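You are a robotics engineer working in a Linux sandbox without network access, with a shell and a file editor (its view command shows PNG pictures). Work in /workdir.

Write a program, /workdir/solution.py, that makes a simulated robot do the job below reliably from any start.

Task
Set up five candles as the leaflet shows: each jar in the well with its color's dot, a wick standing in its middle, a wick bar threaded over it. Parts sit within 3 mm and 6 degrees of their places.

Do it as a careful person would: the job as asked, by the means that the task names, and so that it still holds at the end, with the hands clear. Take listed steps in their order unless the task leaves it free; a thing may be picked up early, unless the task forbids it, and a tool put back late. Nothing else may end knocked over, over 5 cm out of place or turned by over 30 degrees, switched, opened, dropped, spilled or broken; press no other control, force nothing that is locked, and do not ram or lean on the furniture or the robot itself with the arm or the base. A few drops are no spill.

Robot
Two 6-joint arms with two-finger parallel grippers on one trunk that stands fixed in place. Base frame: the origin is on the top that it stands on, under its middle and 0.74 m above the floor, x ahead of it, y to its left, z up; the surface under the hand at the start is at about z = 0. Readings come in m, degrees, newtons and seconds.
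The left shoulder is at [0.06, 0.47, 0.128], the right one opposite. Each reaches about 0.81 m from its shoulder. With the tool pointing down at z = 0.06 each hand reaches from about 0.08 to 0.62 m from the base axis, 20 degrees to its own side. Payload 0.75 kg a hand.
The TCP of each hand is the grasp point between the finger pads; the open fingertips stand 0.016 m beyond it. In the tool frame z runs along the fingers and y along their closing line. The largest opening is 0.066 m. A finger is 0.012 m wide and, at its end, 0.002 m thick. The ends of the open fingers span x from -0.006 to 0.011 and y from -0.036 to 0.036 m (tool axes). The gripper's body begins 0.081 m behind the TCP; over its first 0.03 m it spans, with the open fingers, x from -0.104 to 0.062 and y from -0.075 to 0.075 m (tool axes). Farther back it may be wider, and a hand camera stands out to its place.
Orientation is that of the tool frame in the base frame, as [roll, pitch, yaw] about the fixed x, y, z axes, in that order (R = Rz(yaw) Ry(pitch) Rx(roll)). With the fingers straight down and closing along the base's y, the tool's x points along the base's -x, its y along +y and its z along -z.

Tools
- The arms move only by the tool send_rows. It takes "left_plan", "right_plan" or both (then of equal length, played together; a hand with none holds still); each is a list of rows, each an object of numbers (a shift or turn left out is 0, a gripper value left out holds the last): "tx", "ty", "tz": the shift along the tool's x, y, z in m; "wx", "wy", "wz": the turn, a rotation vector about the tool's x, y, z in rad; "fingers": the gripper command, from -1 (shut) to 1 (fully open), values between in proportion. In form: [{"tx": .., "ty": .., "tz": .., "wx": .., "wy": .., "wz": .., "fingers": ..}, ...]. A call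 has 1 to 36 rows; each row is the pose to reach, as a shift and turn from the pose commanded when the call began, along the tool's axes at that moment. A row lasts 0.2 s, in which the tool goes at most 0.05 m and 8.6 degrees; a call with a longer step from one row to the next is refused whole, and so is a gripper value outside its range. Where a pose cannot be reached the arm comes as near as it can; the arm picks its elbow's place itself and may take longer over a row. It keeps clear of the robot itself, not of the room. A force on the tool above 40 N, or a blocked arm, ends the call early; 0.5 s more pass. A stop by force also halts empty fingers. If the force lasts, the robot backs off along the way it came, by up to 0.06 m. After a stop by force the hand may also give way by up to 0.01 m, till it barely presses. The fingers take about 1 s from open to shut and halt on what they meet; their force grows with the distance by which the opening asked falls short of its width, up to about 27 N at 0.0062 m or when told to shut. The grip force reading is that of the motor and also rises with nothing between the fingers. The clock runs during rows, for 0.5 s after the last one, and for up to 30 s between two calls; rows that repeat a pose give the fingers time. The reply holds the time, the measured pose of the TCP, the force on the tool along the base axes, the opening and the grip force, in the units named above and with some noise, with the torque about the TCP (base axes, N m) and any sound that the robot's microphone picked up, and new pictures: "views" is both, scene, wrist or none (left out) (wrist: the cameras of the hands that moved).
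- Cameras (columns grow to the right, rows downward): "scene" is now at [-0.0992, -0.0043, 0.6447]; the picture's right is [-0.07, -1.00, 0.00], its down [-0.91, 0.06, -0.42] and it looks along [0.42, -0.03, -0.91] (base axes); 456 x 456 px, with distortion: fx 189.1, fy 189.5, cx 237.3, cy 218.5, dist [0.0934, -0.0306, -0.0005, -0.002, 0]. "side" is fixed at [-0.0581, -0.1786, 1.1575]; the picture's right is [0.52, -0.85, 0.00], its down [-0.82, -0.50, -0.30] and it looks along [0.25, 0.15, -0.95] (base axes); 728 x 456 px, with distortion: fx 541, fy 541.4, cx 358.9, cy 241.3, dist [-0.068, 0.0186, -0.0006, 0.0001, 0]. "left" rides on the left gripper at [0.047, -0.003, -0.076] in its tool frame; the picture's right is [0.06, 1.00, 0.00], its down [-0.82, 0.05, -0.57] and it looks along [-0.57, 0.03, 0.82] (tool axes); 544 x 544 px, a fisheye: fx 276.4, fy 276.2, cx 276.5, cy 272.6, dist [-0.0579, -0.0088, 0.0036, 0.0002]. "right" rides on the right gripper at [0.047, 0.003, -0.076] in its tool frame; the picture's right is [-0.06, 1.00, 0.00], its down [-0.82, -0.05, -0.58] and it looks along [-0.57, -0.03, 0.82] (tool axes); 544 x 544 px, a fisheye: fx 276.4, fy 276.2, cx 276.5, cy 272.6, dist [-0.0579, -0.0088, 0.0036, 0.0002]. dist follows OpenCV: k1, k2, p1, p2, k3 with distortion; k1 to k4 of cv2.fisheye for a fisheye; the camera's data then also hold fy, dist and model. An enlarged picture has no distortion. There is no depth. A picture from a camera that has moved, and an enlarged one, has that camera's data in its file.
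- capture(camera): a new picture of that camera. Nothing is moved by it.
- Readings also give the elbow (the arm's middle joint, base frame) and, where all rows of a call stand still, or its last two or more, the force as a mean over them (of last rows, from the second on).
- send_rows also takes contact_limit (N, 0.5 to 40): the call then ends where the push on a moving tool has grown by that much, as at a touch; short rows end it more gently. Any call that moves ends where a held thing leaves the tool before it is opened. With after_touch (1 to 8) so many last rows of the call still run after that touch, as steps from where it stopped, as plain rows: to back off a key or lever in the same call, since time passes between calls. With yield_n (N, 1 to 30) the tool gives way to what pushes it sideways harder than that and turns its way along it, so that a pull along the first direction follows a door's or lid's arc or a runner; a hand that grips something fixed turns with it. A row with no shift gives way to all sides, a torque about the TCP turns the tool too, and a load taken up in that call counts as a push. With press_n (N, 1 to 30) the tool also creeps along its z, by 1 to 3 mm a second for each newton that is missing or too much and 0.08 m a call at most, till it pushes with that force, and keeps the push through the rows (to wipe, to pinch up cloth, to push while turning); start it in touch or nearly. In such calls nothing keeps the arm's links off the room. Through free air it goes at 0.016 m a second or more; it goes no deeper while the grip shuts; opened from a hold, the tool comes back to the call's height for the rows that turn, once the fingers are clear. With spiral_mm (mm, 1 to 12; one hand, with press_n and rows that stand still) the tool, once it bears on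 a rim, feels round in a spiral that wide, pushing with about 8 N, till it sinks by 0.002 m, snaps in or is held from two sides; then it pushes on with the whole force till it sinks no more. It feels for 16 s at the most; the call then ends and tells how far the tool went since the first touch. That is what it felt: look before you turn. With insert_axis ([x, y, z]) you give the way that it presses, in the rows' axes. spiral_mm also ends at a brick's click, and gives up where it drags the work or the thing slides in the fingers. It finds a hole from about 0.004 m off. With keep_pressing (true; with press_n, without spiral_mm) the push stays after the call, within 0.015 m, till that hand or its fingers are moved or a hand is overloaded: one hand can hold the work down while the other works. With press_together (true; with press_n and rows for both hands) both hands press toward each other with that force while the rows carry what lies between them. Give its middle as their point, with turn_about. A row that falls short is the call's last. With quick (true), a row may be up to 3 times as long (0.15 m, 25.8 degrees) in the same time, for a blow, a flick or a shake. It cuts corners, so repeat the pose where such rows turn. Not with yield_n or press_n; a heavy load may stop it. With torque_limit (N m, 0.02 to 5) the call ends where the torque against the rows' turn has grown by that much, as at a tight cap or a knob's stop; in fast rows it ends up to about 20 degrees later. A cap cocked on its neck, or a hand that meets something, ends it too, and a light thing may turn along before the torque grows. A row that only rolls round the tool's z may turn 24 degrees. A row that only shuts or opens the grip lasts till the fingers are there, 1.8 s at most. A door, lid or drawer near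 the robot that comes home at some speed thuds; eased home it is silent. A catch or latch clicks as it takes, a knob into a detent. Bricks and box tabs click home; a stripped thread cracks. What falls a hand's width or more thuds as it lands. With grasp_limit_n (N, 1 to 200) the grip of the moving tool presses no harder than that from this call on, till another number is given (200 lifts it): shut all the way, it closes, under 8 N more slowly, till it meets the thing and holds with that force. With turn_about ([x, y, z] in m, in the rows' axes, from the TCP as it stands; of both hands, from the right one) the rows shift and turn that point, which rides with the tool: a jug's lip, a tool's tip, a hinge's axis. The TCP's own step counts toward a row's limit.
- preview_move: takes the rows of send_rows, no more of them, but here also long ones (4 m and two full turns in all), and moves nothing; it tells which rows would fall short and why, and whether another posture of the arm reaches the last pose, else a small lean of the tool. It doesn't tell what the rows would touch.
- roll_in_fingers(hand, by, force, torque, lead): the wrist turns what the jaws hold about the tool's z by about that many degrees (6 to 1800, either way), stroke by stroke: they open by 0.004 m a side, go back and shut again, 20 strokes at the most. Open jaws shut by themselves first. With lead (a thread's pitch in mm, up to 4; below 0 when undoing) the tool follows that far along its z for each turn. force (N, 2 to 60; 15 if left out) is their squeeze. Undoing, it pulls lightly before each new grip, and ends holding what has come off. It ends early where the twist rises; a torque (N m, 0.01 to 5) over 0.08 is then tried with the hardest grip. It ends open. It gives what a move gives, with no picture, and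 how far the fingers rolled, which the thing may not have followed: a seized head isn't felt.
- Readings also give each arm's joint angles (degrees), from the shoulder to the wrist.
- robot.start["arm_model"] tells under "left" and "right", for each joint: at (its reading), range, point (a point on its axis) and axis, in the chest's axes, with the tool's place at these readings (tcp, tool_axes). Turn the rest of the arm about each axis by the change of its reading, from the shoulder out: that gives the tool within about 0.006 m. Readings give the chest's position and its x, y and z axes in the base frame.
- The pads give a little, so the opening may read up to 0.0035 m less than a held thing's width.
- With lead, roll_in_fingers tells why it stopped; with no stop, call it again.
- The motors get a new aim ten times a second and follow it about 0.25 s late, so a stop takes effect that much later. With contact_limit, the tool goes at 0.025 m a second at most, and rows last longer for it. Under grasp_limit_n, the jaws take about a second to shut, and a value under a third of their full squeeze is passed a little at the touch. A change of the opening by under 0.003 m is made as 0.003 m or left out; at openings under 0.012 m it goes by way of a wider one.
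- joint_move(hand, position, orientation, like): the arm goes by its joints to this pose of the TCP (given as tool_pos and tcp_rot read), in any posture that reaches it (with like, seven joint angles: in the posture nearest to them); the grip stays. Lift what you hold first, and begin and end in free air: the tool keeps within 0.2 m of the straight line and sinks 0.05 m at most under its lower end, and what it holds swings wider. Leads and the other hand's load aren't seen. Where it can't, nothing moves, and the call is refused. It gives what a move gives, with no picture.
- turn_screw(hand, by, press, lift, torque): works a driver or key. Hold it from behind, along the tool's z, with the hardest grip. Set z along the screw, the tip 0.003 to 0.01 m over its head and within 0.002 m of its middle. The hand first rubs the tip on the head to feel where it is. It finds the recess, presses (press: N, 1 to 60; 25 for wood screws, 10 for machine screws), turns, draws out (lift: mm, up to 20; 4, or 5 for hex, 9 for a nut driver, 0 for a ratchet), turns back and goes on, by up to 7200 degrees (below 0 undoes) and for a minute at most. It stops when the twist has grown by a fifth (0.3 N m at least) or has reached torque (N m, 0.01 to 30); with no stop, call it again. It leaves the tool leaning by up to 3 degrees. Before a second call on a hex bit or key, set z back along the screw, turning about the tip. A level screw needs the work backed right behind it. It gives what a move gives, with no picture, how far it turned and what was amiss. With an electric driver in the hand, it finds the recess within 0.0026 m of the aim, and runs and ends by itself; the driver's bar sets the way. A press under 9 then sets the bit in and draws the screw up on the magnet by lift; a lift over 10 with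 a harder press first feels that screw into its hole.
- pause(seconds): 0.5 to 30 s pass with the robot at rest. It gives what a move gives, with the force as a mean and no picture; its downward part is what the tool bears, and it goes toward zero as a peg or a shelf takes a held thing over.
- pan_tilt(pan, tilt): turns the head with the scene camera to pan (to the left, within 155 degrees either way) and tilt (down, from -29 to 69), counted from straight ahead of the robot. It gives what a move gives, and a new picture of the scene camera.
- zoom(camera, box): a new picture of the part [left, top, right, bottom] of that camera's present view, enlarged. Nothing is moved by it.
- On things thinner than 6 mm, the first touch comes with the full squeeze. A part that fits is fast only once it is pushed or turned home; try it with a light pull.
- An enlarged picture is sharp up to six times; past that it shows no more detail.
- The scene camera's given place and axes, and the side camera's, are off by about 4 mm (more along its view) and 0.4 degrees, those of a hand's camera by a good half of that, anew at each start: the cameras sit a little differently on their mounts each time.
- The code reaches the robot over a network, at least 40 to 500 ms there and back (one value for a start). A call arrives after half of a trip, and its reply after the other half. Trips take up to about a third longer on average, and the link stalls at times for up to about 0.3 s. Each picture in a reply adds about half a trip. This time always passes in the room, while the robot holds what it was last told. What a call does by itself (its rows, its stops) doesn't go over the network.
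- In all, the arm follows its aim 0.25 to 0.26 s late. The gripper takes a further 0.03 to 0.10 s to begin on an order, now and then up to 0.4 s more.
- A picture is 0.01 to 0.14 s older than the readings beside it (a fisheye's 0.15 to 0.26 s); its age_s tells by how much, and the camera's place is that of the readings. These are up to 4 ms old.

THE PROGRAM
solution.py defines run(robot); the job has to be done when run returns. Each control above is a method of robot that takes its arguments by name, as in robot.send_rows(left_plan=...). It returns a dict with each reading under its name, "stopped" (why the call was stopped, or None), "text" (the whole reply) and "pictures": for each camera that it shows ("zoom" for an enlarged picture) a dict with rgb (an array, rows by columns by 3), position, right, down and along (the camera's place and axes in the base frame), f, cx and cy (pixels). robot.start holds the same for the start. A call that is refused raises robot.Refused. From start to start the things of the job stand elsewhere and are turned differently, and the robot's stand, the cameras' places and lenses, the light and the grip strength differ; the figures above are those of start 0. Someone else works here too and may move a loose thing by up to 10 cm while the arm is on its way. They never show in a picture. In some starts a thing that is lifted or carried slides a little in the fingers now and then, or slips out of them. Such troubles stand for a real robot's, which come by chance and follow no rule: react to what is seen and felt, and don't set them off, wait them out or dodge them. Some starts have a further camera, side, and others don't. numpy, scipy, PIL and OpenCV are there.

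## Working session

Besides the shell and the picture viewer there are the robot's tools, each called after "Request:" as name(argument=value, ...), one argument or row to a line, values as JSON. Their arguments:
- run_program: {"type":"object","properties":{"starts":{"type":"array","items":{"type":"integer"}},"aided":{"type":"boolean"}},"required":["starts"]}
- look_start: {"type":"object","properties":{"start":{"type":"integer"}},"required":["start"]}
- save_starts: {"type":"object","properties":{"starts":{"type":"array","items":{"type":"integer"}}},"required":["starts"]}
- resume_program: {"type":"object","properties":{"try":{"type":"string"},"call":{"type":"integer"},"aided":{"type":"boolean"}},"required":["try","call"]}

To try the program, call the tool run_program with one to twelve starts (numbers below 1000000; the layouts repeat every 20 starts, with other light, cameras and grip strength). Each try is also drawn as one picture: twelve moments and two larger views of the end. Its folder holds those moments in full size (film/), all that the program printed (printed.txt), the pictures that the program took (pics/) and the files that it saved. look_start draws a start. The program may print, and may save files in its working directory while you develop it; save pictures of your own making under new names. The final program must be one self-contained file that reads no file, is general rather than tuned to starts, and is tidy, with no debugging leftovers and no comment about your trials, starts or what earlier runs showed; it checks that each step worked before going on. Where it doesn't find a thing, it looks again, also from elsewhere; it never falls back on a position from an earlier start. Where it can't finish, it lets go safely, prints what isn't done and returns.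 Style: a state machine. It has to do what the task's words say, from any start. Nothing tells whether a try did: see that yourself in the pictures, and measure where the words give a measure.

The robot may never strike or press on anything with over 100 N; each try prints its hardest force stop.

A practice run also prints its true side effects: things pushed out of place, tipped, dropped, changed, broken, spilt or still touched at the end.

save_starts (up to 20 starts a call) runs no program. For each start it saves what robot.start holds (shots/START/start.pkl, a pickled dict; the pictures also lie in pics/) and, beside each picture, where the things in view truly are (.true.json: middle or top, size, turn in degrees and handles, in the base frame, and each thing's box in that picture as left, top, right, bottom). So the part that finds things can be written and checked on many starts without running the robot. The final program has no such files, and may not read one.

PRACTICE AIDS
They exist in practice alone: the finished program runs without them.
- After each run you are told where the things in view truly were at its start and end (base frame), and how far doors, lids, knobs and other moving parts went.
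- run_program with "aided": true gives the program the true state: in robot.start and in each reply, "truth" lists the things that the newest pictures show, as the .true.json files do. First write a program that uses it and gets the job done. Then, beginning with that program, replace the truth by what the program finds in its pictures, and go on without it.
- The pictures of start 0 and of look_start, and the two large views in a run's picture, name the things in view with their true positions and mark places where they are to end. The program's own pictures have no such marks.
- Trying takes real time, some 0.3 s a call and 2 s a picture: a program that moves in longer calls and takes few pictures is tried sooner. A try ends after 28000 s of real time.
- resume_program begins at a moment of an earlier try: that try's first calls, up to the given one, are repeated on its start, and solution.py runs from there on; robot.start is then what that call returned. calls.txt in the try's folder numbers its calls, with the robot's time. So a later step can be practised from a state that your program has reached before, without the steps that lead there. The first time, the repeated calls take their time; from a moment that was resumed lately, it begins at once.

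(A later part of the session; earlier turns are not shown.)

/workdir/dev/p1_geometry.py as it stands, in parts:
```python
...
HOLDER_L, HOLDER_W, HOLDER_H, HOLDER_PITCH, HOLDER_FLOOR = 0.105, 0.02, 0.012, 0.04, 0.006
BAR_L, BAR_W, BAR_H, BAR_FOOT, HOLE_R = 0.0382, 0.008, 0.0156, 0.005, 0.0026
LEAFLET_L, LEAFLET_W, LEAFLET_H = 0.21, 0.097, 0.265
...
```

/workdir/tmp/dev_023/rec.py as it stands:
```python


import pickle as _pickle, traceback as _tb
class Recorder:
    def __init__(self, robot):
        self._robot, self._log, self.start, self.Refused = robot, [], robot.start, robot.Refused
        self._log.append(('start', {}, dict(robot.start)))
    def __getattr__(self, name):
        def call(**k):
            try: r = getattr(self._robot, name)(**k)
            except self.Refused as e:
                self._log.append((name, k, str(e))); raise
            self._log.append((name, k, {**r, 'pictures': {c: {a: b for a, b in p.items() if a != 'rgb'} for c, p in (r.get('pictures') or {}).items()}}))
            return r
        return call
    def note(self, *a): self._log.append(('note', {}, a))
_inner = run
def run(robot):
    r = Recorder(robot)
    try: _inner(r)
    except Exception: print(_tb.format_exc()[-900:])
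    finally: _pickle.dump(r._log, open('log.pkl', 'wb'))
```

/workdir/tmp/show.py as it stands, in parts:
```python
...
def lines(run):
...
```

```bash
cd /workdir; sed -i 's/0.0382, 0.008, 0.0156/0.0388, 0.0081, 0.0156/' dev/p1_geometry.py; cd tmp; python3 show.py 026_start36 630 905 plan,lose,near,check,tip,foot | cut -c1-150; python3 - <<'E'
from show import *
for run in ('026_start33','026_start37','026_start40','026_start39'):
    L=lines(run); st=[(i,x) for i,x in enumerate(L) if x[1]=='state']
    for (i,a),(j,b) in zip(st,st[1:]):
        if 'recover' in b[2] and ('take' in a[2] or 'insert_jar' in a[2]):
            print(run,[x for x in L[:i] if x[1]=='plan'][-1][2]); print('   ',[(x[0],x[1],x[2][:40]) for x in L[max(i-1,j-3):j]])
E
```

```text
633 check p676 q0.92 [-0.1 -0.5 0.5][-0.0 0.1 -0.2]
634 plan bar right cost5.6 tilt35 at[384 112 20] goal[257 -235 66]
637 near p680 q1.00 [-0.0 -0.5 0.6][-0.1 -0.0 -0.3] lean0.1
639 near p682 q0.99 [-0.2 0.4 0.4][-0.1 -0.1 0.2] lean0.1
652 tip p695 0.5 [-1.1 -1.3 -0.9] [256.8 -236.4 15.1] lean0.6 yaw-0
654 tip p697 0.4545 [-0.0 -0.6 -0.0] [256.7 -235.8 16.0] lean0.5 yaw-0
654 lose p697 wick [256.9 -235.6 16.0] lean0.0 yaw-0 -> wick[257.4 -236.2 14.6] lean7.2 yaw120 missing1
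702 plan wick right cost4.0 tilt7 at[262 -224 98] goal[257 -235 16]
705 near p749 q0.95 [-0.8 0.2 0.4][0.2 2.7 -0.4] lean8.4
707 near p751 q0.97 [0.0 -0.0 0.3][-0.1 -0.1 0.0] lean8.4
730 foot p774 [-0.3 -1.0 7.0]
733 check p777 q0.77 [1.4 0.5 -0.5][0.1 -0.4 0.0]
734 plan bar right cost2.3 tilt0 at[438 -177 21] goal[257 -235 66]
737 near p781 q1.00 [0.2 -0.8 0.9][-0.1 -0.1 -0.0] lean0.1
739 near p783 q0.99 [-0.2 -0.1 -0.3][-0.2 -0.2 0.0] lean0.2
748 tip p792 0.6885 [1.6 -0.0 -0.2] [258.1 -234.2 15.8] lean0.5 yaw-0
750 tip p794 0.7 [-0.8 -0.1 -0.5] [257.5 -235.1 15.5] lean0.8 yaw-0
750 lose p794 wick [258.5 -234.1 16.0] lean0.0 yaw-0 -> wick[260.1 -37.5 0.3] lean0.0 yaw0 missing1
797 plan wick right cost9.6 tilt30 at[260 -40 87] goal[140 20 0]
801 near p846 q0.50 [-3.5 8.8 1.2][-0.3 0.3 -0.0] lean0.4
801 lose p846 wick [260.1 -37.5 0.3] lean0.0 yaw0 -> bar[345.2 -134.0 0.3] lean0.0 yaw65 missing2
845 plan wick right cost1.5 tilt0 at[392 -339 90] goal[257 -235 16]
848 near p894 q0.97 [-4.7 0.4 0.0][-0.0 0.3 -0.0] lean0.3
850 near p896 q0.85 [0.5 -0.1 -0.6][-0.0 -0.0 0.0] lean0.0
880 foot p926 [-0.3 -0.7 7.0]
896 foot p942 [-0.4 0.3 7.0]
899 check p945 q0.91 [-0.3 -0.7 -0.3][0.1 -0.3 -0.0]
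900 plan bar right cost2.7 tilt10 at[440 -180 22] goal[257 -235 66]
903 near p949 q1.00 [-0.7 0.3 -0.0][-0.3 -0.2 -0.3] lean0.3
905 near p951 q1.00 [-0.4 -0.2 -0.5][-0.2 -0.2 -0.0] lean0.3
026_start33 red jar right cost5.6 tilt0 at[168 -376 52] goal[256 58 9]
    [(44, 'near', 'p055 q0.97 [-0.9 0.3 -0.0][0.3 0.3 -0.0]'), (44, 'state', "('take', 'red jar', 'right', 0)"), (44, 'settle', '0 [0.1 0.2 -0.3][-0.3 0.4 0.1]')]
026_start37 yellow jar right cost3.8 tilt0 at[198 -441 52] goal[258 -70 9]
    [(91, 'near', 'p112 q0.93 [-0.1 -0.1 0.0][-0.1 0.2 0.0]'), (91, 'state', "('take', 'yellow jar', 'right', 1)"), (91, 'settle', '0 [-0.8 0.5 -1.4][-0.3 0.6 0.1]')]
026_start37 yellow jar right cost6.7 tilt0 at[197 -439 53] goal[258 -70 9]
    [(103, 'near', 'p125 q0.94 [0.1 0.1 -0.2][-0.1 0.2 0.0] '), (103, 'state', "('take', 'yellow jar', 'right', 1)"), (103, 'settle', '0 [0.1 -0.7 -0.4][-0.1 0.5 -0.1]')]
026_start40 green jar left cost2.5 tilt0 at[165 367 51] goal[216 -46 9]
    [(124, 'near', 'p150 q0.93 [-0.9 -0.4 -0.1][-0.4 0.0 0.0'), (124, 'state', "('take', 'green jar', 'left', 2)"), (124, 'settle', '0 [-0.8 -0.8 -1.1][0.0 0.2 0.1]')]
026_start39 blue jar left cost4.5 tilt30 at[255 328 50] goal[216 -180 9]
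    [(178, 'held', 'p208 q0.66 [-0.3 -5.0 0.2][-7.2 0.3 0.0]'), (178, 'align', '[1.3 2.7 4.7][6.7 -0.4 -0.2]'), (178, 'settle', '0 [1.3 2.7 4.7][6.7 -0.4 -0.2]')]
```

```bash
cd /workdir; wc -l dev/*.py; cat dev/build.sh; cat dev/p1_geometry.py
```

```text
    58 dev/arm0.py
    49 dev/base.py
    27 dev/g.py
    57 dev/kin.py
   120 dev/p1_geometry.py
   233 dev/p2_view.py
   162 dev/p3_parts.py
    38 dev/p4_hand.py
   274 dev/p5_arm.py
   293 dev/p6_things.py
   173 dev/p7_plan.py
   478 dev/p8_job.py
    22 dev/rec.py
   124 dev/v0.py
    51 dev/x_exp.py
    27 dev/x_ramp.py
  2186 total
#!/bin/sh
cd /workdir/dev; cat p[1-9]_*.py $1 rec.py > ../solution.py; python3 -m py_compile ../solution.py
"""Sets up five candles: the jars in their wells, a wick in each jar, a bar over each wick."""
import copy
from collections import Counter, namedtuple

import cv2
import numpy as np
from scipy.spatial.transform import Rotation

# Sizes of the parts, in metres.
SLATE_TOP, SLATE_NEAR, SLATE_FAR, SLATE_HALF = 0.018, -0.058, 0.046, 0.21
WELL_R, WELL_PITCH, WELL_FLOOR = 0.02865, 0.082, 0.0087
DOT_X, DOT_R = -0.044, 0.008
JAR_R, JAR_INNER, JAR_H, JAR_FLOOR = 0.0277, 0.0245, 0.0615, 0.007
WICK_R, WICK_H, TAB_R, TAB_H = 0.00185, 0.0893, 0.01, 0.0005
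HOLDER_L, HOLDER_W, HOLDER_H, HOLDER_PITCH, HOLDER_FLOOR = 0.105, 0.02, 0.012, 0.04, 0.006
BAR_L, BAR_W, BAR_H, BAR_FOOT, HOLE_R = 0.0388, 0.0081, 0.0156, 0.005, 0.0026
LEAFLET_L, LEAFLET_W, LEAFLET_H = 0.21, 0.097, 0.265

# Ranges of hue, saturation and value.
PAINTS = {'red': ((-14, 18), (0.42, 1), (0.2, 1)), 'yellow': ((36, 66), (0.46, 1), (0.3, 1)),
          'green': ((115, 150), (0.36, 1), (0.2, 1)), 'blue': ((203, 233), (0.42, 1), (0.2, 1)),
          'purple': ((238, 290), (0.3, 1), (0.2, 1)), 'light wood': ((26, 68), (0.09, 0.46), (0.62, 1)),
          'dark wood': ((12, 40), (0.2, 0.6), (0.2, 0.62)), 'white': ((0, 360), (0, 0.14), (0.74, 1)),
          'table': ((125, 178), (0.1, 0.36), (0.3, 1))}
SLATE_GREY = (0.51, 0.57, 0.65)
COLOURS = ('red', 'yellow', 'green', 'blue', 'purple')

TABLE_AREA = np.array([(-0.06, -0.76), (0.70, 0.56)])
UP = np.array([0.0, 0.0, 1.0])
DOWN = np.diag([-1.0, 1.0, -1.0])


# ---------------------------------------------------------------- geometry

def unit(v):
    v = np.asarray(v, float)
    return v / np.maximum(np.linalg.norm(v, axis=-1, keepdims=True), 1e-12)


def turn(vector):
    return cv2.Rodrigues(np.asarray(vector, float))[0]


def turn_of(R):
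    return Rotation.from_matrix(R).as_rotvec()


def about(axis, degrees):
    return turn(np.radians(degrees) * np.eye(3)['xyz'.index(axis)])


def pose(p=(0, 0, 0), R=np.eye(3)):
    T = np.eye(4)
    T[:3, :3], T[:3, 3] = R, p
    return T


def twist(x):
    return pose(x[:3], turn(x[3:]))


def twist_of(T):
    return np.r_[T[:3, 3], turn_of(T[:3, :3])]


def inv(T):
    return pose(-T[:3, :3].T @ T[:3, 3], T[:3, :3].T)


def apply(T, points):
    return np.asarray(points, float) @ T[:3, :3].T + T[:3, 3]


def way(T, goal):
    """The shift and the turn from a pose to another, along and about the base's axes."""
    return np.r_[goal[:3, 3] - T[:3, 3], turn_of(goal[:3, :3] @ T[:3, :3].T)]


def raised(T, height):
    return pose((0, 0, height)) @ T


def heading(v):
    return np.degrees(np.arctan2(v[1], v[0]))


def wrap(degrees, period=360):
    return (degrees + period / 2) % period - period / 2


def lean(T):
    """The angle between a frame's z axis and the vertical, in degrees."""
    return np.degrees(np.arccos(np.clip(T[2, 2], -1, 1)))


def upright(T):
    """The frame turned the shortest way to have its z axis vertical."""
    axis = np.cross(T[:3, 2], UP)
    return pose(T[:3, 3], turn(unit(axis) * np.radians(lean(T))) @ T[:3, :3])


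def on_level(T, height=0.0):
    """The frame stood upright on a level plane."""
    return pose((*T[:2, 3], height), upright(T)[:3, :3])


def apart(a, b):
    """The horizontal distance between two points."""
    return float(np.hypot(a[0] - b[0], a[1] - b[1]))


def grid(*axes):
    return np.stack(np.meshgrid(*axes, indexing='ij'), -1).reshape(-1, len(axes))


def tool_pose(p, yaw=0.0, tilt=0.0):
    """Fingers down and leaning by tilt toward the heading yaw, the camera behind them."""
    return pose(p, about('z', yaw) @ about('y', -tilt) @ DOWN)
```

```bash
cd /workdir; cat dev/p2*.py
```

```text
# ---------------------------------------------------------------- pictures

class View:
    """A picture, its lens and the pose T of its camera."""

    def __init__(self, picture):
        self.rgb = np.asarray(picture['rgb'], np.float32)
        self.smooth = cv2.GaussianBlur(self.rgb, (0, 0), 0.8)
        axes = np.column_stack([picture['right'], picture['down'], picture['along']])
        self.given = pose(picture['position'], Rotation.from_matrix(axes).as_matrix())
        self.T = self.given
        self.f = np.array([picture['f'], picture.get('fy', picture['f'])])
        self.c = np.array([picture['cx'], picture['cy']])
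        self.model, self.dist = picture.get('model'), picture.get('dist')
        self.usable = np.zeros(self.rgb.shape[:2], np.uint8)
        self.usable[2:-2, 2:-2] = 1
        if self.model == 'fisheye':
            rows, columns = np.indices(self.usable.shape)
            self.usable[np.hypot(columns - self.c[0], rows - self.c[1]) > 0.96 * self.f[0]] = 0

    def project(self, points):
        """The pixels of points given in the camera's frame."""
        x, y, z = np.moveaxis(np.asarray(points, float), -1, 0)
        if self.model == 'fisheye':
            r = np.maximum(np.hypot(x, y), 1e-9)
            angle = np.minimum(np.arctan2(r, z), 1.6)
            gain = angle * np.polyval(np.r_[self.dist[::-1], 1], angle ** 2) / r
            u, v = x * gain, y * gain
        else:
            u, v = x / np.maximum(z, 1e-3), y / np.maximum(z, 1e-3)
            if self.model:
                k1, k2, p1, p2, k3 = self.dist
                s = np.minimum(u * u + v * v, 3.0)
                gain = 1 + s * (k1 + s * (k2 + s * k3))
                u, v = (u * gain + 2 * p1 * u * v + p2 * (s + 2 * u * u),
                        v * gain + p1 * (s + 2 * v * v) + 2 * p2 * u * v)
        return np.stack([u, v], -1) * self.f + self.c

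    def pixels(self, points):
        return self.project(apply(inv(self.T), points))

    def at_height(self, point, z):
        """The point at the height z that the picture shows in the same place as the point given."""
        ray = point - self.T[:3, 3]
        return point + ray * (z - point[2]) / ray[2]

    def sees(self, uv):
        return sample(self.usable, uv, cv2.INTER_NEAREST) > 0

    def paint(self, name):
        """1 where the picture has the named colour, else 0."""
        hue, saturation, value = cv2.split(cv2.cvtColor(self.smooth / 255, cv2.COLOR_RGB2HSV))
        (hue0, hue1), (saturation0, saturation1), (value0, value1) = PAINTS[name]
        return (((hue - hue0) % 360 <= hue1 - hue0) & (saturation >= saturation0) & (saturation <= saturation1)
                & (value >= value0) & (value <= value1) & (self.usable > 0)).astype(np.float32)

    def tinted(self):
        """The view with the slate's grey taken out, so that only coloured things have edges."""
        view, grey = copy.copy(self), unit(SLATE_GREY).astype(np.float32)
        view.smooth = self.smooth - (self.smooth @ grey)[..., None] * grey
        return view

    def without(self, bodies, margin=3):
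        """The view that leaves out of account what lies behind the hulls of some sets of points."""
        view = copy.copy(self)
        view.usable = self.usable.copy()
        for points in bodies:
            points = apply(inv(self.T), points)
            if points[:, 2].max() > 0.01:
                hull = cv2.convexHull(np.clip(self.project(points), -5000, 5000).astype(np.int32))
                cv2.fillConvexPoly(view.usable, hull, 0)
                cv2.polylines(view.usable, [hull], True, 0, 2 * margin)
        return view


def sample(image, uv, mode=cv2.INTER_LINEAR):
    flat = np.asarray(uv, np.float32).reshape(-1, 2)
    rows = np.resize(flat, (len(flat) // 1000 + 1, 1000, 2))
    values = cv2.remap(image, rows, None, mode).reshape((-1,) + image.shape[2:])
    return values[:len(flat)].reshape(np.shape(uv)[:-1] + image.shape[2:])


def edge_field(image, usable, blur):
    """How surely an edge runs through each pixel, as a vector at twice the edge's angle."""
    gx, gy = cv2.Sobel(image, -1, 1, 0) / 8, cv2.Sobel(image, -1, 0, 1) / 8
    a, b = (gx * gx - gy * gy).sum(-1), 2 * (gx * gy).sum(-1)
    weight = cv2.erode(usable.astype(np.uint8), np.ones((3, 3))) / (np.hypot(a, b) + 16)
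    return cv2.GaussianBlur(np.dstack([a * weight, b * weight]), (0, 0), blur)


def doubled(normals):
    return np.c_[normals[:, 0] ** 2 - normals[:, 1] ** 2, 2 * normals[:, 0] * normals[:, 1]]


class Overhead:
    """The level plane at height z as a view shows it; rows run along x, columns along y."""

    def __init__(self, view, z, step):
        self.step = step
        xs, ys = (np.arange(*TABLE_AREA[:, i], step) for i in (0, 1))
        self.points = grid(xs, ys, [z]).reshape(len(xs), len(ys), 3)
        self.uv = view.pixels(self.points)
        self.usable = view.sees(self.uv)

    def take(self, image):
        return sample(image, self.uv)

    def gather(self, field, points, weights):
        """At each place, the weighted sum of the field at the points that lie so far from it."""
        cells = np.rint(points[:, :2] / self.step).astype(int)
        half = np.abs(cells).max(0)
        kernel = np.zeros(2 * half + 1, np.float32)
        np.add.at(kernel, tuple((cells + half).T), weights)
        return cv2.filter2D(field.astype(np.float32), -1, kernel, borderType=cv2.BORDER_CONSTANT)

    def peaks(self, score, yaws, least, spacing, most):
        """The poses on the table at which score(yaw), a map, is highest."""
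        maps = np.array([score(yaw) for yaw in yaws])
        best, found = maps.max(0), []
        while len(found) < most and best.max() > least:
            cell = np.unravel_index(np.argmax(best), best.shape)
            found.append(pose(self.points[cell] * (1, 1, 0), about('z', yaws[np.argmax(maps[:, cell[0], cell[1]])])))
            best[np.linalg.norm(self.points - self.points[cell], axis=-1) < spacing] = -1
        return found


# ---------------------------------------------------------------- fitting outlines to pictures
# An outline is a function of the eye's place in the thing's own frame.
# It gives the points on the edges to be seen from there, and the edges' directions.

def ring(centre, radius, count, start=0.0, end=2 * np.pi):
    angles = start + (np.arange(count) + 0.5) / count * (end - start)
    out = np.c_[np.cos(angles), np.sin(angles), np.zeros(count)]
    return np.asarray(centre) + radius * out, np.cross(UP, out)


def line(a, b, count):
    a, b = np.asarray(a, float), np.asarray(b, float)
    return a + (np.arange(count)[:, None] + 0.5) / count * (b - a), np.tile(unit(b - a), (count, 1))


def join(edges):
    return np.vstack([e[0] for e in edges]), np.vstack([e[1] for e in edges])


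def mounted(M, outline):
    """The outline of a thing in a frame in which it has the pose M."""
    def moved(eye):
        points, tangents = outline(apply(inv(M), eye))
        return apply(M, points), tangents @ M[:3, :3].T
    return moved


def linearise(view, T, outline):
    """The outline's pixels, their normals, and how the pixels move with a twist of T."""
    M = inv(view.T) @ T
    points, tangents = outline(inv(M)[:3, 3])
    uv = view.project(apply(M, points))
    along = unit(view.project(apply(M, points + 1e-4 * tangents)) - uv)
    slopes = [(view.project(apply(M @ twist(e), points)) - uv) / 1e-5 for e in np.eye(6) * 1e-5]
    return uv, np.c_[-along[:, 1], along[:, 0]], np.stack(slopes, -1)


def nearest_edges(view, uv, normals, reach):
    """How far along each normal an edge lies, how much it counts, and whether the place is in sight."""
    steps = np.arange(-reach - 1, reach + 1.01, 0.5)
    across = uv[:, None] + steps[None, :, None] * normals[:, None]
    along = np.c_[normals[:, 1], -normals[:, 0]][:, None]
    profile = sum(sample(view.smooth, across + k * along) for k in (-1, 0, 1)) / 3
    slope = np.linalg.norm(profile[:, 2:] - profile[:, :-2], axis=-1)
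    slope *= view.sees(across[:, 1:-1])
    before, here, after = slope[:, :-2], slope[:, 1:-1], slope[:, 2:]
    peak = (here >= before) & (here > after) & (here > 2) & (before > 0) & (after > 0)
    k = np.argmax(np.sqrt(here) * peak * np.exp(-0.5 * (steps[2:-2] / reach) ** 2), 1)
    i = np.arange(len(k))
    a, b, c = before[i, k], here[i, k], after[i, k]
    weight = peak[i, k] * np.minimum(b / 10, 1)
    offset = steps[k + 2] + 0.25 * (a - c) / np.minimum(a - 2 * b + c, -1e-6)
    return np.where(weight > 0, offset, 0), weight, view.sees(uv)


class Fit:
    """The pose T near a guess at which an outline lies on the edges in a view.

    spread tells how far the guess may be off, along and about the thing's axes.
    """

    def __init__(self, view, guess, outline, spread, reaches=(6, 4, 3, 2, 2), start=None):
        self.T = guess if start is None else start
        prior = np.diag(1 / np.asarray(spread, float) ** 2)
        for reach in reaches:
            uv, normals, slopes = linearise(view, self.T, outline)
            offset, weight, self.seen = nearest_edges(view, uv, normals, reach)
            A, x, moved = np.einsum('ni,nij->nj', normals, slopes), np.zeros(6), twist_of(inv(guess) @ self.T)
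            for scale in np.geomspace(reach, max(reach / 4, 0.6), 6):
                w = weight / (1 + ((offset - A @ x) / scale) ** 2) ** 2
                self.information = A.T @ (A * w[:, None])
                x = np.linalg.solve(self.information + prior, A.T @ (w * offset) - prior @ moved)
            self.T = self.T @ twist(x)
        self.matched = (weight > 0) & (np.abs(offset - A @ x) < 1) & self.seen
        self.quality = self.matched.sum() / max(self.seen.sum(), 0.3 * len(uv))
        self.merit = self.matched.sum() - (self.seen & ~self.matched).sum()

    @property
    def place(self):
        return self.T[:3, 3]


def locate(view, guess, outline, spread, moves, tries=1, blur=1.2, reaches=(3, 3, 2, 2)):
    """The best of the fits that start from those twists of a guess which lay the outline best on edges."""
    field, (uv, normals, slopes) = edge_field(view.smooth, view.usable, blur), linearise(view, guess, outline)
    wanted = doubled(normals) / len(uv)
    scores = np.concatenate([(sample(field, uv + np.einsum('nij,kj->kni', slopes, part)) * wanted).sum((1, 2))
                             for part in np.array_split(moves, 1 + len(moves) // 1000)])
    across = np.einsum('ni,nij->nj', normals, slopes)
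    metric, fits = across.T @ across / len(across), []
    for _ in range(tries):
        best = moves[np.argmax(scores)]
        fits.append(Fit(view, guess, outline, spread, reaches, guess @ twist(best)))
        scores[((moves - best) @ metric * (moves - best)).sum(1) < blur ** 2] = -np.inf
    return best_of(fits)


def best_of(fits):
    return max(fits, key=lambda fit: fit.merit)


def twists(**ranges):
    """All twists with shifts x, y, z and turns rx, ry, rz in given ranges: the reach to either side, the step."""
    axes = [ranges.get(name, (0, 1)) for name in ('x', 'y', 'z', 'rx', 'ry', 'rz')]
    return grid(*[step * np.arange(-round(reach / step), round(reach / step) + 1) for reach, step in axes])
```

```bash
cd /workdir; cat dev/p3*.py
```

```text
# ---------------------------------------------------------------- the parts' looks

def well_place(index):
    return np.array([0, (2 - index) * WELL_PITCH, SLATE_TOP])


def slate_outline(eye):
    edges = []
    for index in range(5):
        edges += [ring(well_place(index), WELL_R, 48), ring(well_place(index) + (DOT_X, 0, 0), DOT_R, 20)]
    corners = np.array([(SLATE_NEAR, -SLATE_HALF, SLATE_TOP), (SLATE_FAR, -SLATE_HALF, SLATE_TOP),
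                        (SLATE_FAR, SLATE_HALF, SLATE_TOP), (SLATE_NEAR, SLATE_HALF, SLATE_TOP)])
    for a, b in zip(corners, np.roll(corners, -1, 0)):
        if (eye - a) @ np.cross(b - a, UP) < 0:
            edges.append(line(a, b, int(np.linalg.norm(b - a) / 0.006)))
    return join(edges)


def flanks(eye, radius, low, high, count):
    """The two edges of an upright cylinder, and the angles between which it faces the eye."""
    middle, half = np.arctan2(eye[1], eye[0]), np.arccos(radius / max(np.hypot(eye[0], eye[1]), radius))
    feet = [radius * np.array([np.cos(a), np.sin(a), 0]) for a in (middle - half, middle + half)]
    return [line(p + low * UP, p + high * UP, count) for p in feet], (middle - half, middle + half)


def bevel(eye, one, other, count, arc=()):
    """The outer edge of a band between two rings, each given by its radius and height."""
    (a, tangents), (b, _) = (ring(z * UP, radius, count, *arc) for radius, z in (one, other))
    outward = np.cross(tangents, eye - a) * np.sign(eye[2] - one[1])
    return np.where((outward * (a - b)).sum(1, keepdims=True) > 0, a, b), tangents


def jar_outline(eye, sunk=False):
    """sunk: the jar stands in a well, which hides its heel."""
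    lip, heel = ((JAR_R - 0.0008, JAR_H), (JAR_R, JAR_H - 0.001)), ((JAR_R - 0.0013, 0), (JAR_R, 0.0019))
    sides, facing = flanks(eye, JAR_R, 0.014 if sunk else 0.004, JAR_H - 0.012, 12)
    if eye[2] > JAR_H + 0.01:
        edges = [bevel(eye, *lip, 48), ring(JAR_H * UP, JAR_INNER, 48)]
    else:
        edges = [bevel(eye, *lip, 32, facing)]
    if np.hypot(eye[0], eye[1]) > 1.15 * JAR_R:
        edges += sides
        if not sunk:
            edges.append(bevel(eye, *heel, 32, facing) if eye[2] > -0.01 else bevel(eye, *heel, 48))
    return join(edges)


def wick_outline(eye, threaded=False):
    """threaded: a bar hides all but the wick's top."""
    tip = (WICK_H - WICK_R) * UP
    across = unit(np.cross(UP, eye - tip))
    facing = np.column_stack([across, unit(np.cross(eye - tip, across)), unit(eye - tip)])
    points, tangents = ring((0, 0, 0), WICK_R, 10, 0, np.pi)
    edges = [(tip + points @ facing.T, tangents @ facing.T)]
    if np.hypot(eye[0], eye[1]) > 0.012:
        edges += flanks(eye, WICK_R, WICK_H - 0.022 if threaded else 0.014, WICK_H - 0.004, 16)[0]
    if not threaded:
        behind = np.arctan2(-eye[1], -eye[0])
        edges.append(ring(TAB_H * UP, TAB_R, 24, behind + 0.45, behind + 2 * np.pi - 0.45))
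    return join(edges)


def bar_outline(eye):
    edges = [ring(BAR_H * UP, HOLE_R, 12)]
    for side in (-1, 1):
        x, y = side * BAR_L, side * BAR_W
        edges += [line((-BAR_L, y, BAR_H), (BAR_L, y, BAR_H), 24), line((x, -BAR_W, BAR_H), (x, BAR_W, BAR_H), 8)]
        if side * eye[1] > BAR_W + 0.25 * eye[2]:
            edges.append(line((-0.027, y, BAR_FOOT), (0.027, y, BAR_FOOT), 12))
        if side * eye[0] > BAR_L + 0.25 * eye[2]:
            edges.append(line((x, -BAR_W, 0), (x, BAR_W, 0), 6))
    return join(edges)


def holder_outline(eye):
    corners = np.array([(-1, -1, 1), (1, -1, 1), (1, 1, 1), (-1, 1, 1)]) * (HOLDER_L, HOLDER_W, HOLDER_H)
    edges = []
    for a, b in zip(corners, np.roll(corners, -1, 0)):
        drop = HOLDER_H * UP if (eye - a) @ np.cross(b - a, UP) > 0 else 0
        edges.append(line(a - drop, b - drop, int(np.linalg.norm(b - a) / 0.005)))
    return join(edges)


# ---------------------------------------------------------------- finding things in a picture

def find_slate(view):
    plane, (points, tangents) = Overhead(view, SLATE_TOP, 0.002), slate_outline(UP)
    field = edge_field(plane.take(view.smooth), plane.usable, 1.2)

    def score(yaw):
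        R = about('z', yaw)
        wanted = doubled(tangents @ R.T * (1, -1, 0)) / len(points)
        return sum(plane.gather(field[..., k], points @ R.T, wanted[:, k]) for k in (0, 1))

    return [Fit(view, guess, slate_outline, [0.01, 0.01, 0.005, 0.007, 0.007, 0.05])
            for guess in plane.peaks(score, range(-40, 41, 2), 0.05, 1, 1)]


def find_blobs(view, colour):
    """The places on the table where the picture has a jar's colour all through a jar's room."""
    painted = view.paint(colour) + 0.45 * (view.usable == 0)
    planes = [Overhead(view, z, 0.002) for z in (0.004, JAR_H / 2, JAR_H - 0.004)]
    field = np.mean([plane.take(painted) for plane in planes], 0)
    disc = grid(*[np.arange(-JAR_R, JAR_R, 0.002)] * 2)
    disc = disc[np.hypot(*disc.T) < JAR_R]
    return planes[0].peaks(lambda yaw: planes[0].gather(field, disc, 1 / len(disc)), [0], 0.55, 0.05, 3)


def find_blocks(view, paint, size, outline, most, base=0.0):
    """Fits of an oblong thing of one colour, of the given half length, half width and height."""
    length, width, height = size
    plane = Overhead(view, base + 0.7 * height, 0.002)
    field = plane.take(view.paint(paint))
    points = grid(*[np.arange(-half - 0.016, half + 0.016, 0.001) for half in (length, width)], [0])
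    beyond = np.maximum(np.abs(points[:, 0]) - length, np.abs(points[:, 1]) - width)
    weights = (beyond < 0) / (beyond < 0).sum() - (beyond > 0.005) / (beyond > 0.005).sum()
    guesses = plane.peaks(lambda yaw: plane.gather(field, points @ about('z', yaw).T, weights),
                          np.arange(0, 180, 0.2 / length), 0.42, 0.03, most)
    moves = twists(x=(0.006, 0.001), y=(0.006, 0.001), rz=(0.005 / length, 0.00125 / length))
    return [locate(view, raised(guess, base), outline, [0.01, 0.01, 0.002, 0.005, 0.005, 0.2], moves, 2)
            for guess in guesses]


def thin_lines(view):
    """1 where the picture has a pale line as thin as a wick, else 0."""
    size = 2 * int(2.5 * WICK_R * view.f[0] / view.T[2, 3]) + 3
    pale = cv2.GaussianBlur(view.rgb, (0, 0), 0.5).min(-1)
    return ((cv2.morphologyEx(pale, cv2.MORPH_TOPHAT, np.ones((size, size))) > 22) * view.usable).astype(np.float32)


def stem_seen(view, T):
    """How much of the stem of a wick near the pose T the picture shows."""
    steps = np.arange(-0.003, 0.0031, 0.0005)
    stems = grid(steps, steps, np.linspace(0.015, WICK_H - 0.003, 20)).reshape(-1, 20, 3)
    return sample(thin_lines(view), view.pixels(apply(T, stems))).mean(1).max()


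def find_stems(view):
    """The feet of pale stems that stand on the table, and the middles and headings of those that lie on it."""
    lines, planes = thin_lines(view), [Overhead(view, z, 0.0015) for z in np.arange(0.006, WICK_H, 0.01)]
    low, stem = planes[0].take(lines), grid(np.arange(-0.04, 0.04, 0.001), [0], [0])
    standing = planes[0].peaks(lambda yaw: np.mean([plane.take(lines) for plane in planes], 0), [0], 0.7, 0.02, 12)
    lying = planes[0].peaks(lambda yaw: planes[0].gather(low, stem @ about('z', yaw).T, 1 / len(stem)),
                            range(0, 180, 3), 0.7, 0.04, 12)
    return standing, lying


def find_leaflets(view):
    """Poses of the standing leaflets, from the white foot of their front."""
    plane = Overhead(view, 0, 0.004)
    white, table = plane.take(view.paint('white')), plane.take(view.paint('table'))
    along, ends = np.arange(-LEAFLET_L, LEAFLET_L, 0.002), np.r_[-0.24:-0.218:0.002, 0.22:0.242:0.002]
    strips = [(white, grid([0.004, 0.008], along, [0]), 0.5), (table, grid([-0.012, -0.008], along, [0]), 0.5),
              (white, grid([0.004, 0.008], ends, [0]), -0.2)]

    def score(yaw):
        return sum(plane.gather(field, points @ about('z', yaw).T, weight / len(points))
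                   for field, points, weight in strips)

    return [T @ pose((LEAFLET_W, 0, 0)) for T in plane.peaks(score, range(-30, 31), 0.62, 0.3, 2)]
```

```bash
cd /workdir; cat dev/p4*.py dev/p5*.py
```

```text
# ---------------------------------------------------------------- the hand's shape, in the tool frame
# A finger's points are given in millimetres, their y counted outward from its tip's inner face.

FULL_OPENING = 0.066
FINGER_EDGES = [((7.1, 0.1, 16.8), (-0.9, 0.1, 16.8), 5), ((-1.9, 0.1, 16.8), (-19.1, 4.9, -33.2), 20),
                ((8.1, 2.0, 16.8), (14.4, 14.4, -13.2), 14)]
FINGER_BLADE = [(8.1, 0, 16.8), (8.1, 2, 16.8), (-1.9, 0, 16.8), (14.4, 14.4, -13.2), (21, 27.5, -45),
                (-10.5, 2.5, -8), (-19.1, 4.9, -33.2), (-27.5, 7.2, -58), (0, 6, -60)]
FINGER_ROOT = [(29, 6, -49), (31, 22, -50), (23, 26, -58), (26, 5.5, -57), (-18, 6.5, -70), (10, 34, -69)]


def on_finger(points, opening, side):
    return (np.asarray(points) / 1000 + (0, opening / 2, 0)) * (1, side, 1)


def finger_outline(opening):
    return join([line(*on_finger((a, b), opening, side), count) for a, b, count in FINGER_EDGES for side in (-1, 1)])


def hand_hulls(opening):
    """Convex pieces that cover what a hand's camera sees of the hand."""
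    rail = grid([-0.02, 0.02], np.linspace(-0.075, 0.075, 7), [-0.068, -0.09])
    return [rail] + [on_finger(piece, opening, side) for piece in (FINGER_BLADE, FINGER_ROOT) for side in (-1, 1)]


def hand_points(opening):
    """Points on the outside of the hand."""
    finger = [(x, y, z) for z in (16.8, 8, 0, -10, -20, -32, -45, -58)
              for x in (-2 - 0.34 * (16.8 - z), 3, 30 if z < -40 else 8 + 0.21 * (16.8 - z))
              for y in (0.1 * (16.8 - z), 2 + 0.41 * (16.8 - z))]
    body = [grid([-0.035, -0.012, 0.01, 0.03], np.linspace(-0.075, 0.075, 11), [-0.07]),
            grid([-0.035, 0.03], np.linspace(-0.075, 0.075, 5), [-0.1, -0.13]),
            grid([0.045, 0.062], [-0.014, 0, 0.014], [-0.068, -0.095]),
            grid([-0.106, -0.085, -0.06], [-0.024, 0, 0.024], [-0.081, -0.11, -0.14]),
            grid([-0.04, 0.04], [-0.04, 0.04], [-0.16, -0.2])]
    return np.vstack([on_finger(finger, opening, side) for side in (-1, 1)] + body)


# ---------------------------------------------------------------- an arm

class Trouble(Exception):
    """A step did not work."""


class Arm:
    """One arm. Its poses are true ones: the readings, corrected by what its camera has seen of the slate."""

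    JOINTS = [0, 1, 3, 4, 5, 6]
    ROW_KEYS = ('tx', 'ty', 'tz', 'wx', 'wy', 'wz')
    # Joint offsets, the shift of the base, the shift and the turn of the camera on its mount.
    ERROR_SPREAD = np.r_[np.radians([1.5, 1.5, 1.5, 3, 3, 3]), 0.006, 0.006, 0.002, [0.002] * 3, [0.004] * 3]

    def __init__(self, robot, side):
        self.robot, self.side = robot, side
        self.sign = 1 if side == 'left' else -1
        model, chest = robot.start['arm_model'][side], np.array(robot.start['chest position'])
        self.q0 = np.radians(model['at'])[self.JOINTS]
        self.limits = np.radians(model['range'])[self.JOINTS]
        self.points = np.array(model['point'])[self.JOINTS] + chest
        self.axes = unit(np.array(model['axis'])[self.JOINTS])
        self.home = pose(model['tcp'] + chest, Rotation.from_matrix(np.transpose(model['tool_axes'])).as_matrix())
        self.shoulder, self.parking = self.points[1], tool_pose((0.21, 0.5 * self.sign, 0.28))
        self.read(robot.start)
        self.aim, self.stopped = self.q, False
        self.nominal_mount = inv(self.forward(self.q)) @ View(robot.capture(camera=side)['pictures'][side]).given
        self.errors, self.expected_errors = np.zeros(15), np.zeros(15)
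        self.error_spread = self.ERROR_SPREAD.copy()
        self.sightings, self.drift = [], np.eye(4)
        self.learned_lag = np.zeros((2, 6))

    def chain(self, q):
        """The tool's pose and the joints' axes and points at the angles q, by the arm's nominal model."""
        T, axes, points = np.eye(4), [], []
        for axis, point, angle in zip(self.axes, self.points, q - self.q0):
            axes.append(T[:3, :3] @ axis)
            points.append(apply(T, point))
            R = turn(axis * angle)
            T = T @ pose(point - R @ point, R)
        return T @ self.home, np.array(axes), np.array(points)

    def forward(self, q):
        return self.chain(q)[0]

    def inverse(self, goal, q):
        for _ in range(20):
            T, axes, points = self.chain(q)
            J, miss = np.vstack([np.cross(axes, T[:3, 3] - points).T, axes.T]), way(T, goal)
            if np.abs(miss).max() < 1e-5:
                return q
            step = np.linalg.solve(J.T @ J + 1e-8 * np.eye(6), J.T @ miss)
            q = q + step / max(1, np.abs(step).max() / 0.4)
        return None

    def true(self, q, errors=None):
        if errors is None:
            return self.drift @ self.true(q, self.errors)
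        return pose(errors[6:9]) @ self.forward(q + errors[:6])

    def mount(self, errors=None):
        errors = self.errors if errors is None else errors
        return pose(errors[9:12], turn(errors[12:])) @ self.nominal_mount

    @property
    def tool(self):
        return self.true(self.q)

    def stretch(self, T):
        return np.linalg.norm(apply(T, (0, 0, -0.2)) - self.shoulder)

    def drawn_in(self, T):
        """The pose moved toward the shoulder as far as is needed to reach it."""
        while self.stretch(T) > 0.582 and apart(T[:3, 3], self.shoulder) > 0.3:
            T = pose(0.005 * unit((self.shoulder - apply(T, (0, 0, -0.2))) * (1, 1, 0))) @ T
        return T

    def backed(self, T, distance):
        """The pose from which the fingers go straight to T, as far as it can be reached."""
        return self.drawn_in(T @ pose((0, 0, -distance)))

    def solve(self, T, near=None):
        """The joint readings at which the tool is truly at T, or None if it can't be."""
        if not 0.14 < self.stretch(T) < 0.592:
            return None
        if near is None:
            waist = -self.sign * heading(apply(T, (0, 0, -0.2)) - self.shoulder)
            near = np.radians([waist, 10, 90, 0, 80, wrap(waist + self.sign * heading(-T[:3, 0]))])
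        q = self.inverse(pose(-self.errors[6:9]) @ inv(self.drift) @ T, near + self.errors[:6])
        if q is None:
            return None
        q = q - self.errors[:6]
        margin, wrist_bend = np.minimum(q - self.limits[:, 0], self.limits[:, 1] - q).min(), q[4]
        return q if margin > np.radians(4) and wrist_bend > np.radians(12) else None

    def read(self, reply):
        self.angles = reply[self.side + '_joint angles']
        self.opening = reply[self.side + '_opening']
        turned = Rotation.from_euler('xyz', reply[self.side + '_tcp_rot'], degrees=True).as_matrix()
        coarse = np.radians(self.angles)[self.JOINTS]
        fine = self.inverse(pose(reply[self.side + '_tool_pos'], turned), coarse)
        self.q = coarse if fine is None else fine

    # -- its camera

    def view(self, picture):
        view = View(picture)
        q = self.inverse(view.given @ inv(self.nominal_mount), self.q)
        self.q = view.q = self.q if q is None else q
        view.T = self.tool @ self.mount()
        return view

    def look(self):
        return self.view(self.robot.capture(camera=self.side)['pictures'][self.side])

    def past_hand(self, view):
        """The view without what the hand hides."""
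        return view.without([apply(self.tool, hull) for hull in hand_hulls(self.opening)])

    def find_mount(self):
        """Measures from the look of its own fingers how the camera sits on the hand."""
        view = View(self.robot.capture(camera=self.side)['pictures'][self.side])
        view.T, edges = self.nominal_mount, finger_outline(self.opening)
        moves = twists(x=(0.009, 0.001), y=(0.009, 0.001), z=(0.009, 0.001))
        fit = locate(view, np.eye(4), lambda eye: edges, [0.01] * 3 + [0.004] * 3, moves, 3, 2, (6, 4, 3, 2, 2))
        if fit.quality > 0.6:
            self.expected_errors[9:] = self.errors[9:] = twist_of(inv(fit.T))
            self.error_spread[9:12] = 0.0003

    def learn(self, view, fit, slate):
        """Refines the arm's errors with a fit of the slate, whose place is known, to a view."""
        covariance = np.linalg.inv(fit.information / 0.25 + np.eye(6)) + np.diag([0.0005] * 3 + [0.002] * 3) ** 2
        weight = np.linalg.cholesky(np.linalg.inv(covariance)).T
        self.sightings.append((view.q, inv(view.T) @ fit.T, weight, slate))

        def misses(errors):
            return np.array([w @ twist_of(inv(known) @ self.true(q, errors) @ self.mount(errors) @ seen)
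                             for q, seen, w, known in self.sightings[-30:]])

        prior = 1 / self.error_spread ** 2
        for _ in range(2):
            miss = misses(self.errors)
            J = np.stack([(misses(self.errors + e) - miss) / 1e-5 for e in np.eye(15) * 1e-5], -1)
            trust = 1 / (1 + (miss ** 2).sum(1) / 30) if len(miss) > 3 else np.ones(len(miss))
            H = np.einsum('n,nki,nkj->ij', trust, J, J) + np.diag(prior)
            g = np.einsum('n,nki,nk->i', trust, J, miss) + prior * (self.errors - self.expected_errors)
            self.errors = self.errors - np.linalg.solve(H, g)
        return self.true(view.q) @ self.mount() @ self.sightings[-1][1]

    # -- its moves

    def lag(self, q):
        """By how much an aim must lead each joint to move it down (row 0) and up (row 1)."""
        T, axes, points = self.chain(q)
        moment = 0.85 * points[2] + 1.45 * points[4] + 0.08 * T[:3, 2] - 2.3 * points[1]
        load = axes[1] @ np.cross(moment, -UP)
        return np.radians([[-0.12, -0.65 - 2.2 * load, -0.72, -0.15, -0.2, -0.2],
                           [0.12, -0.2 * load, 0.1, 0.15, 0.12, 0.2]]) + self.learned_lag

    def anchor(self):
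        """Sets the command to a known pose where the arm is: at the start and after a stop it is not known."""
        aim = self.q + self.lag(self.q).mean(0)
        T = self.forward(aim)
        orientation = Rotation.from_matrix(T[:3, :3]).as_euler('xyz', degrees=True).tolist()
        self.read(self.robot.joint_move(hand=self.side, position=T[:3, 3].tolist(),
                                        orientation=orientation, like=self.angles))
        self.aim, self.stopped = aim, False

    def send(self, aims, opening=None):
        """Commands a row for each of the joint aims."""
        rows, last = [], self.aim
        for aim in aims:
            step = twist_of(inv(self.forward(last)) @ self.forward(aim))
            count = int(max(np.linalg.norm(step[:3]) / 0.04, np.linalg.norm(step[3:]) / 0.13)) + 1
            rows += [last + (aim - last) * (k + 1) / count for k in range(count)]
            last = aim
        while rows:
            count = next((k for k, q in enumerate(rows[:36]) if np.abs(q - self.aim).sum() > 2.6), 36)
            part, rows = rows[:count], rows[count:]
            start = inv(self.forward(self.aim))
            plan = [dict(zip(self.ROW_KEYS, twist_of(start @ self.forward(q)).tolist())) for q in part]
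            if opening is not None:
                plan[0]['fingers'] = 2 * opening / FULL_OPENING - 1
            reply = self.robot.send_rows(**{self.side + '_plan': plan})
            self.read(reply)
            self.aim = part[-1]
            self.robot.note('sent', self.side, self.aim, self.q)
            if reply['stopped'] or 'as far as the arm can' in reply['text']:
                self.aim, self.stopped = self.q, True
                raise Trouble(reply['stopped'] or 'out of reach')

    def path(self, goals, step):
        """The joint readings along straight lines through the goals; none if one is out of reach."""
        path = [self.q]
        for goal in goals:
            start, end = path[-1], self.solve(goal)
            if end is None:
                return []
            origin = self.true(start)[:3, 3]
            count = int(max(np.linalg.norm(goal[:3, 3] - origin) / step, np.abs(end - start).max() / 0.11)) + 1
            for t in np.arange(1, count + 1) / count:
                q = start + t * (end - start)
                straight = self.solve(pose(origin + t * (goal[:3, 3] - origin), self.true(q)[:3, :3]), q)
                path.append(q if straight is None else straight)
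        return path

    def move(self, *goals, speed=0.12, opening=None):
        """Goes through the goals, leading each joint by its friction, and eases into the last."""
        path = self.path(goals, 0.2 * speed)
        if not path:
            raise Trouble('out of reach')
        aims, lead = [], self.aim - self.q
        for last, q in zip(path, path[1:]):
            low, high = self.lag(q)
            lead = np.where(q - last > 3e-4, high, np.where(last - q > 3e-4, low, lead))
            aims.append(q + lead)
        before = ([self.aim] + aims)[-2]
        aims[-1:] = [before + t * (aims[-1] - before) for t in (0.5, 0.8, 0.95, 1, 1)]
        self.send(aims, opening)
        return path[-1] - path[-2], lead

    def learn_lag(self, step, lead):
        """Takes to heart how far the joints that made a step in free air are behind their aims."""
        surprise = np.clip(self.aim - self.q - lead, -0.006, 0.006)
        self.learned_lag[(step > 0).astype(int), range(6)] += 0.35 * (np.abs(step) > 3e-4) * surprise

    def levers(self, point):
        """How a point on the tool moves with each joint."""
        T, axes, points = self.chain(self.q + self.errors[:6])
        return np.cross(axes, apply(T, point) - points).T

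    def step(self, step, shares=(0.5, 1, 1)):
        """Turns some joints by a little, and lets the others rest in the middle of their friction."""
        lag = self.lag(self.q)
        lead = np.where(step > 0, lag[1], lag[0])
        rest = np.where([0, 1, 1, 0, 0, 0], self.q + lag.mean(0), self.aim)
        change = np.where(step != 0, self.q + step + lead, rest) - self.aim
        self.send([self.aim + share * change for share in shares])
        return step, lead

    def sink(self, depth, point):
        """Lowers a point on the tool by the shoulder alone, which strays least."""
        self.step(np.eye(6)[1] * depth / -self.levers(point)[2, 1], (0.3, 0.55, 0.75, 0.9, 1, 1, 1))

    def miss(self, goal, held, above):
        """The way from the frame held to a pose; from above, the way that will be left after sinking."""
        miss = way(self.tool @ held, goal)
        if above:
            arc = self.levers(held[:3, 3])[:, 1]
            miss[:3] += above * UP - arc * (1, 1, 0) * miss[2] / arc[2]
        return miss

    def settle(self, goal, held=np.eye(4), above=0.0, within=0.001, height=0.002, tries=8):
        """Brings the frame held, given in the tool's frame, to a pose or so far above it, in free air."""
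        for attempt in range(tries + 1):
            miss = self.miss(goal, held, above)
            self.robot.note('settle', attempt, miss)
            aside, level = np.hypot(*miss[:2]), abs(miss[2]) < height and np.linalg.norm(miss[3:]) < 0.03
            if level and aside < within:
                return True
            if attempt == tries:
                return False
            if level and aside < 0.004:
                levers, step = self.levers(held[:3, 3])[:2], np.zeros(6)
                step[[0, 4]] = np.linalg.solve(levers[:, [0, 4]], miss[:2])
                self.learn_lag(*self.step(step * (np.linalg.norm(levers * step, axis=0) > 0.0003)))
            else:
                T = pose(apply(self.tool, held[:3, 3]) + miss[:3], goal[:3, :3]) @ inv(held)
                self.learn_lag(*self.move(*([raised(T, 0.009)] if miss[2] > -0.005 else []), T, speed=0.03))

    def grip(self, opening):
        self.send([self.aim] * 2, opening)
```

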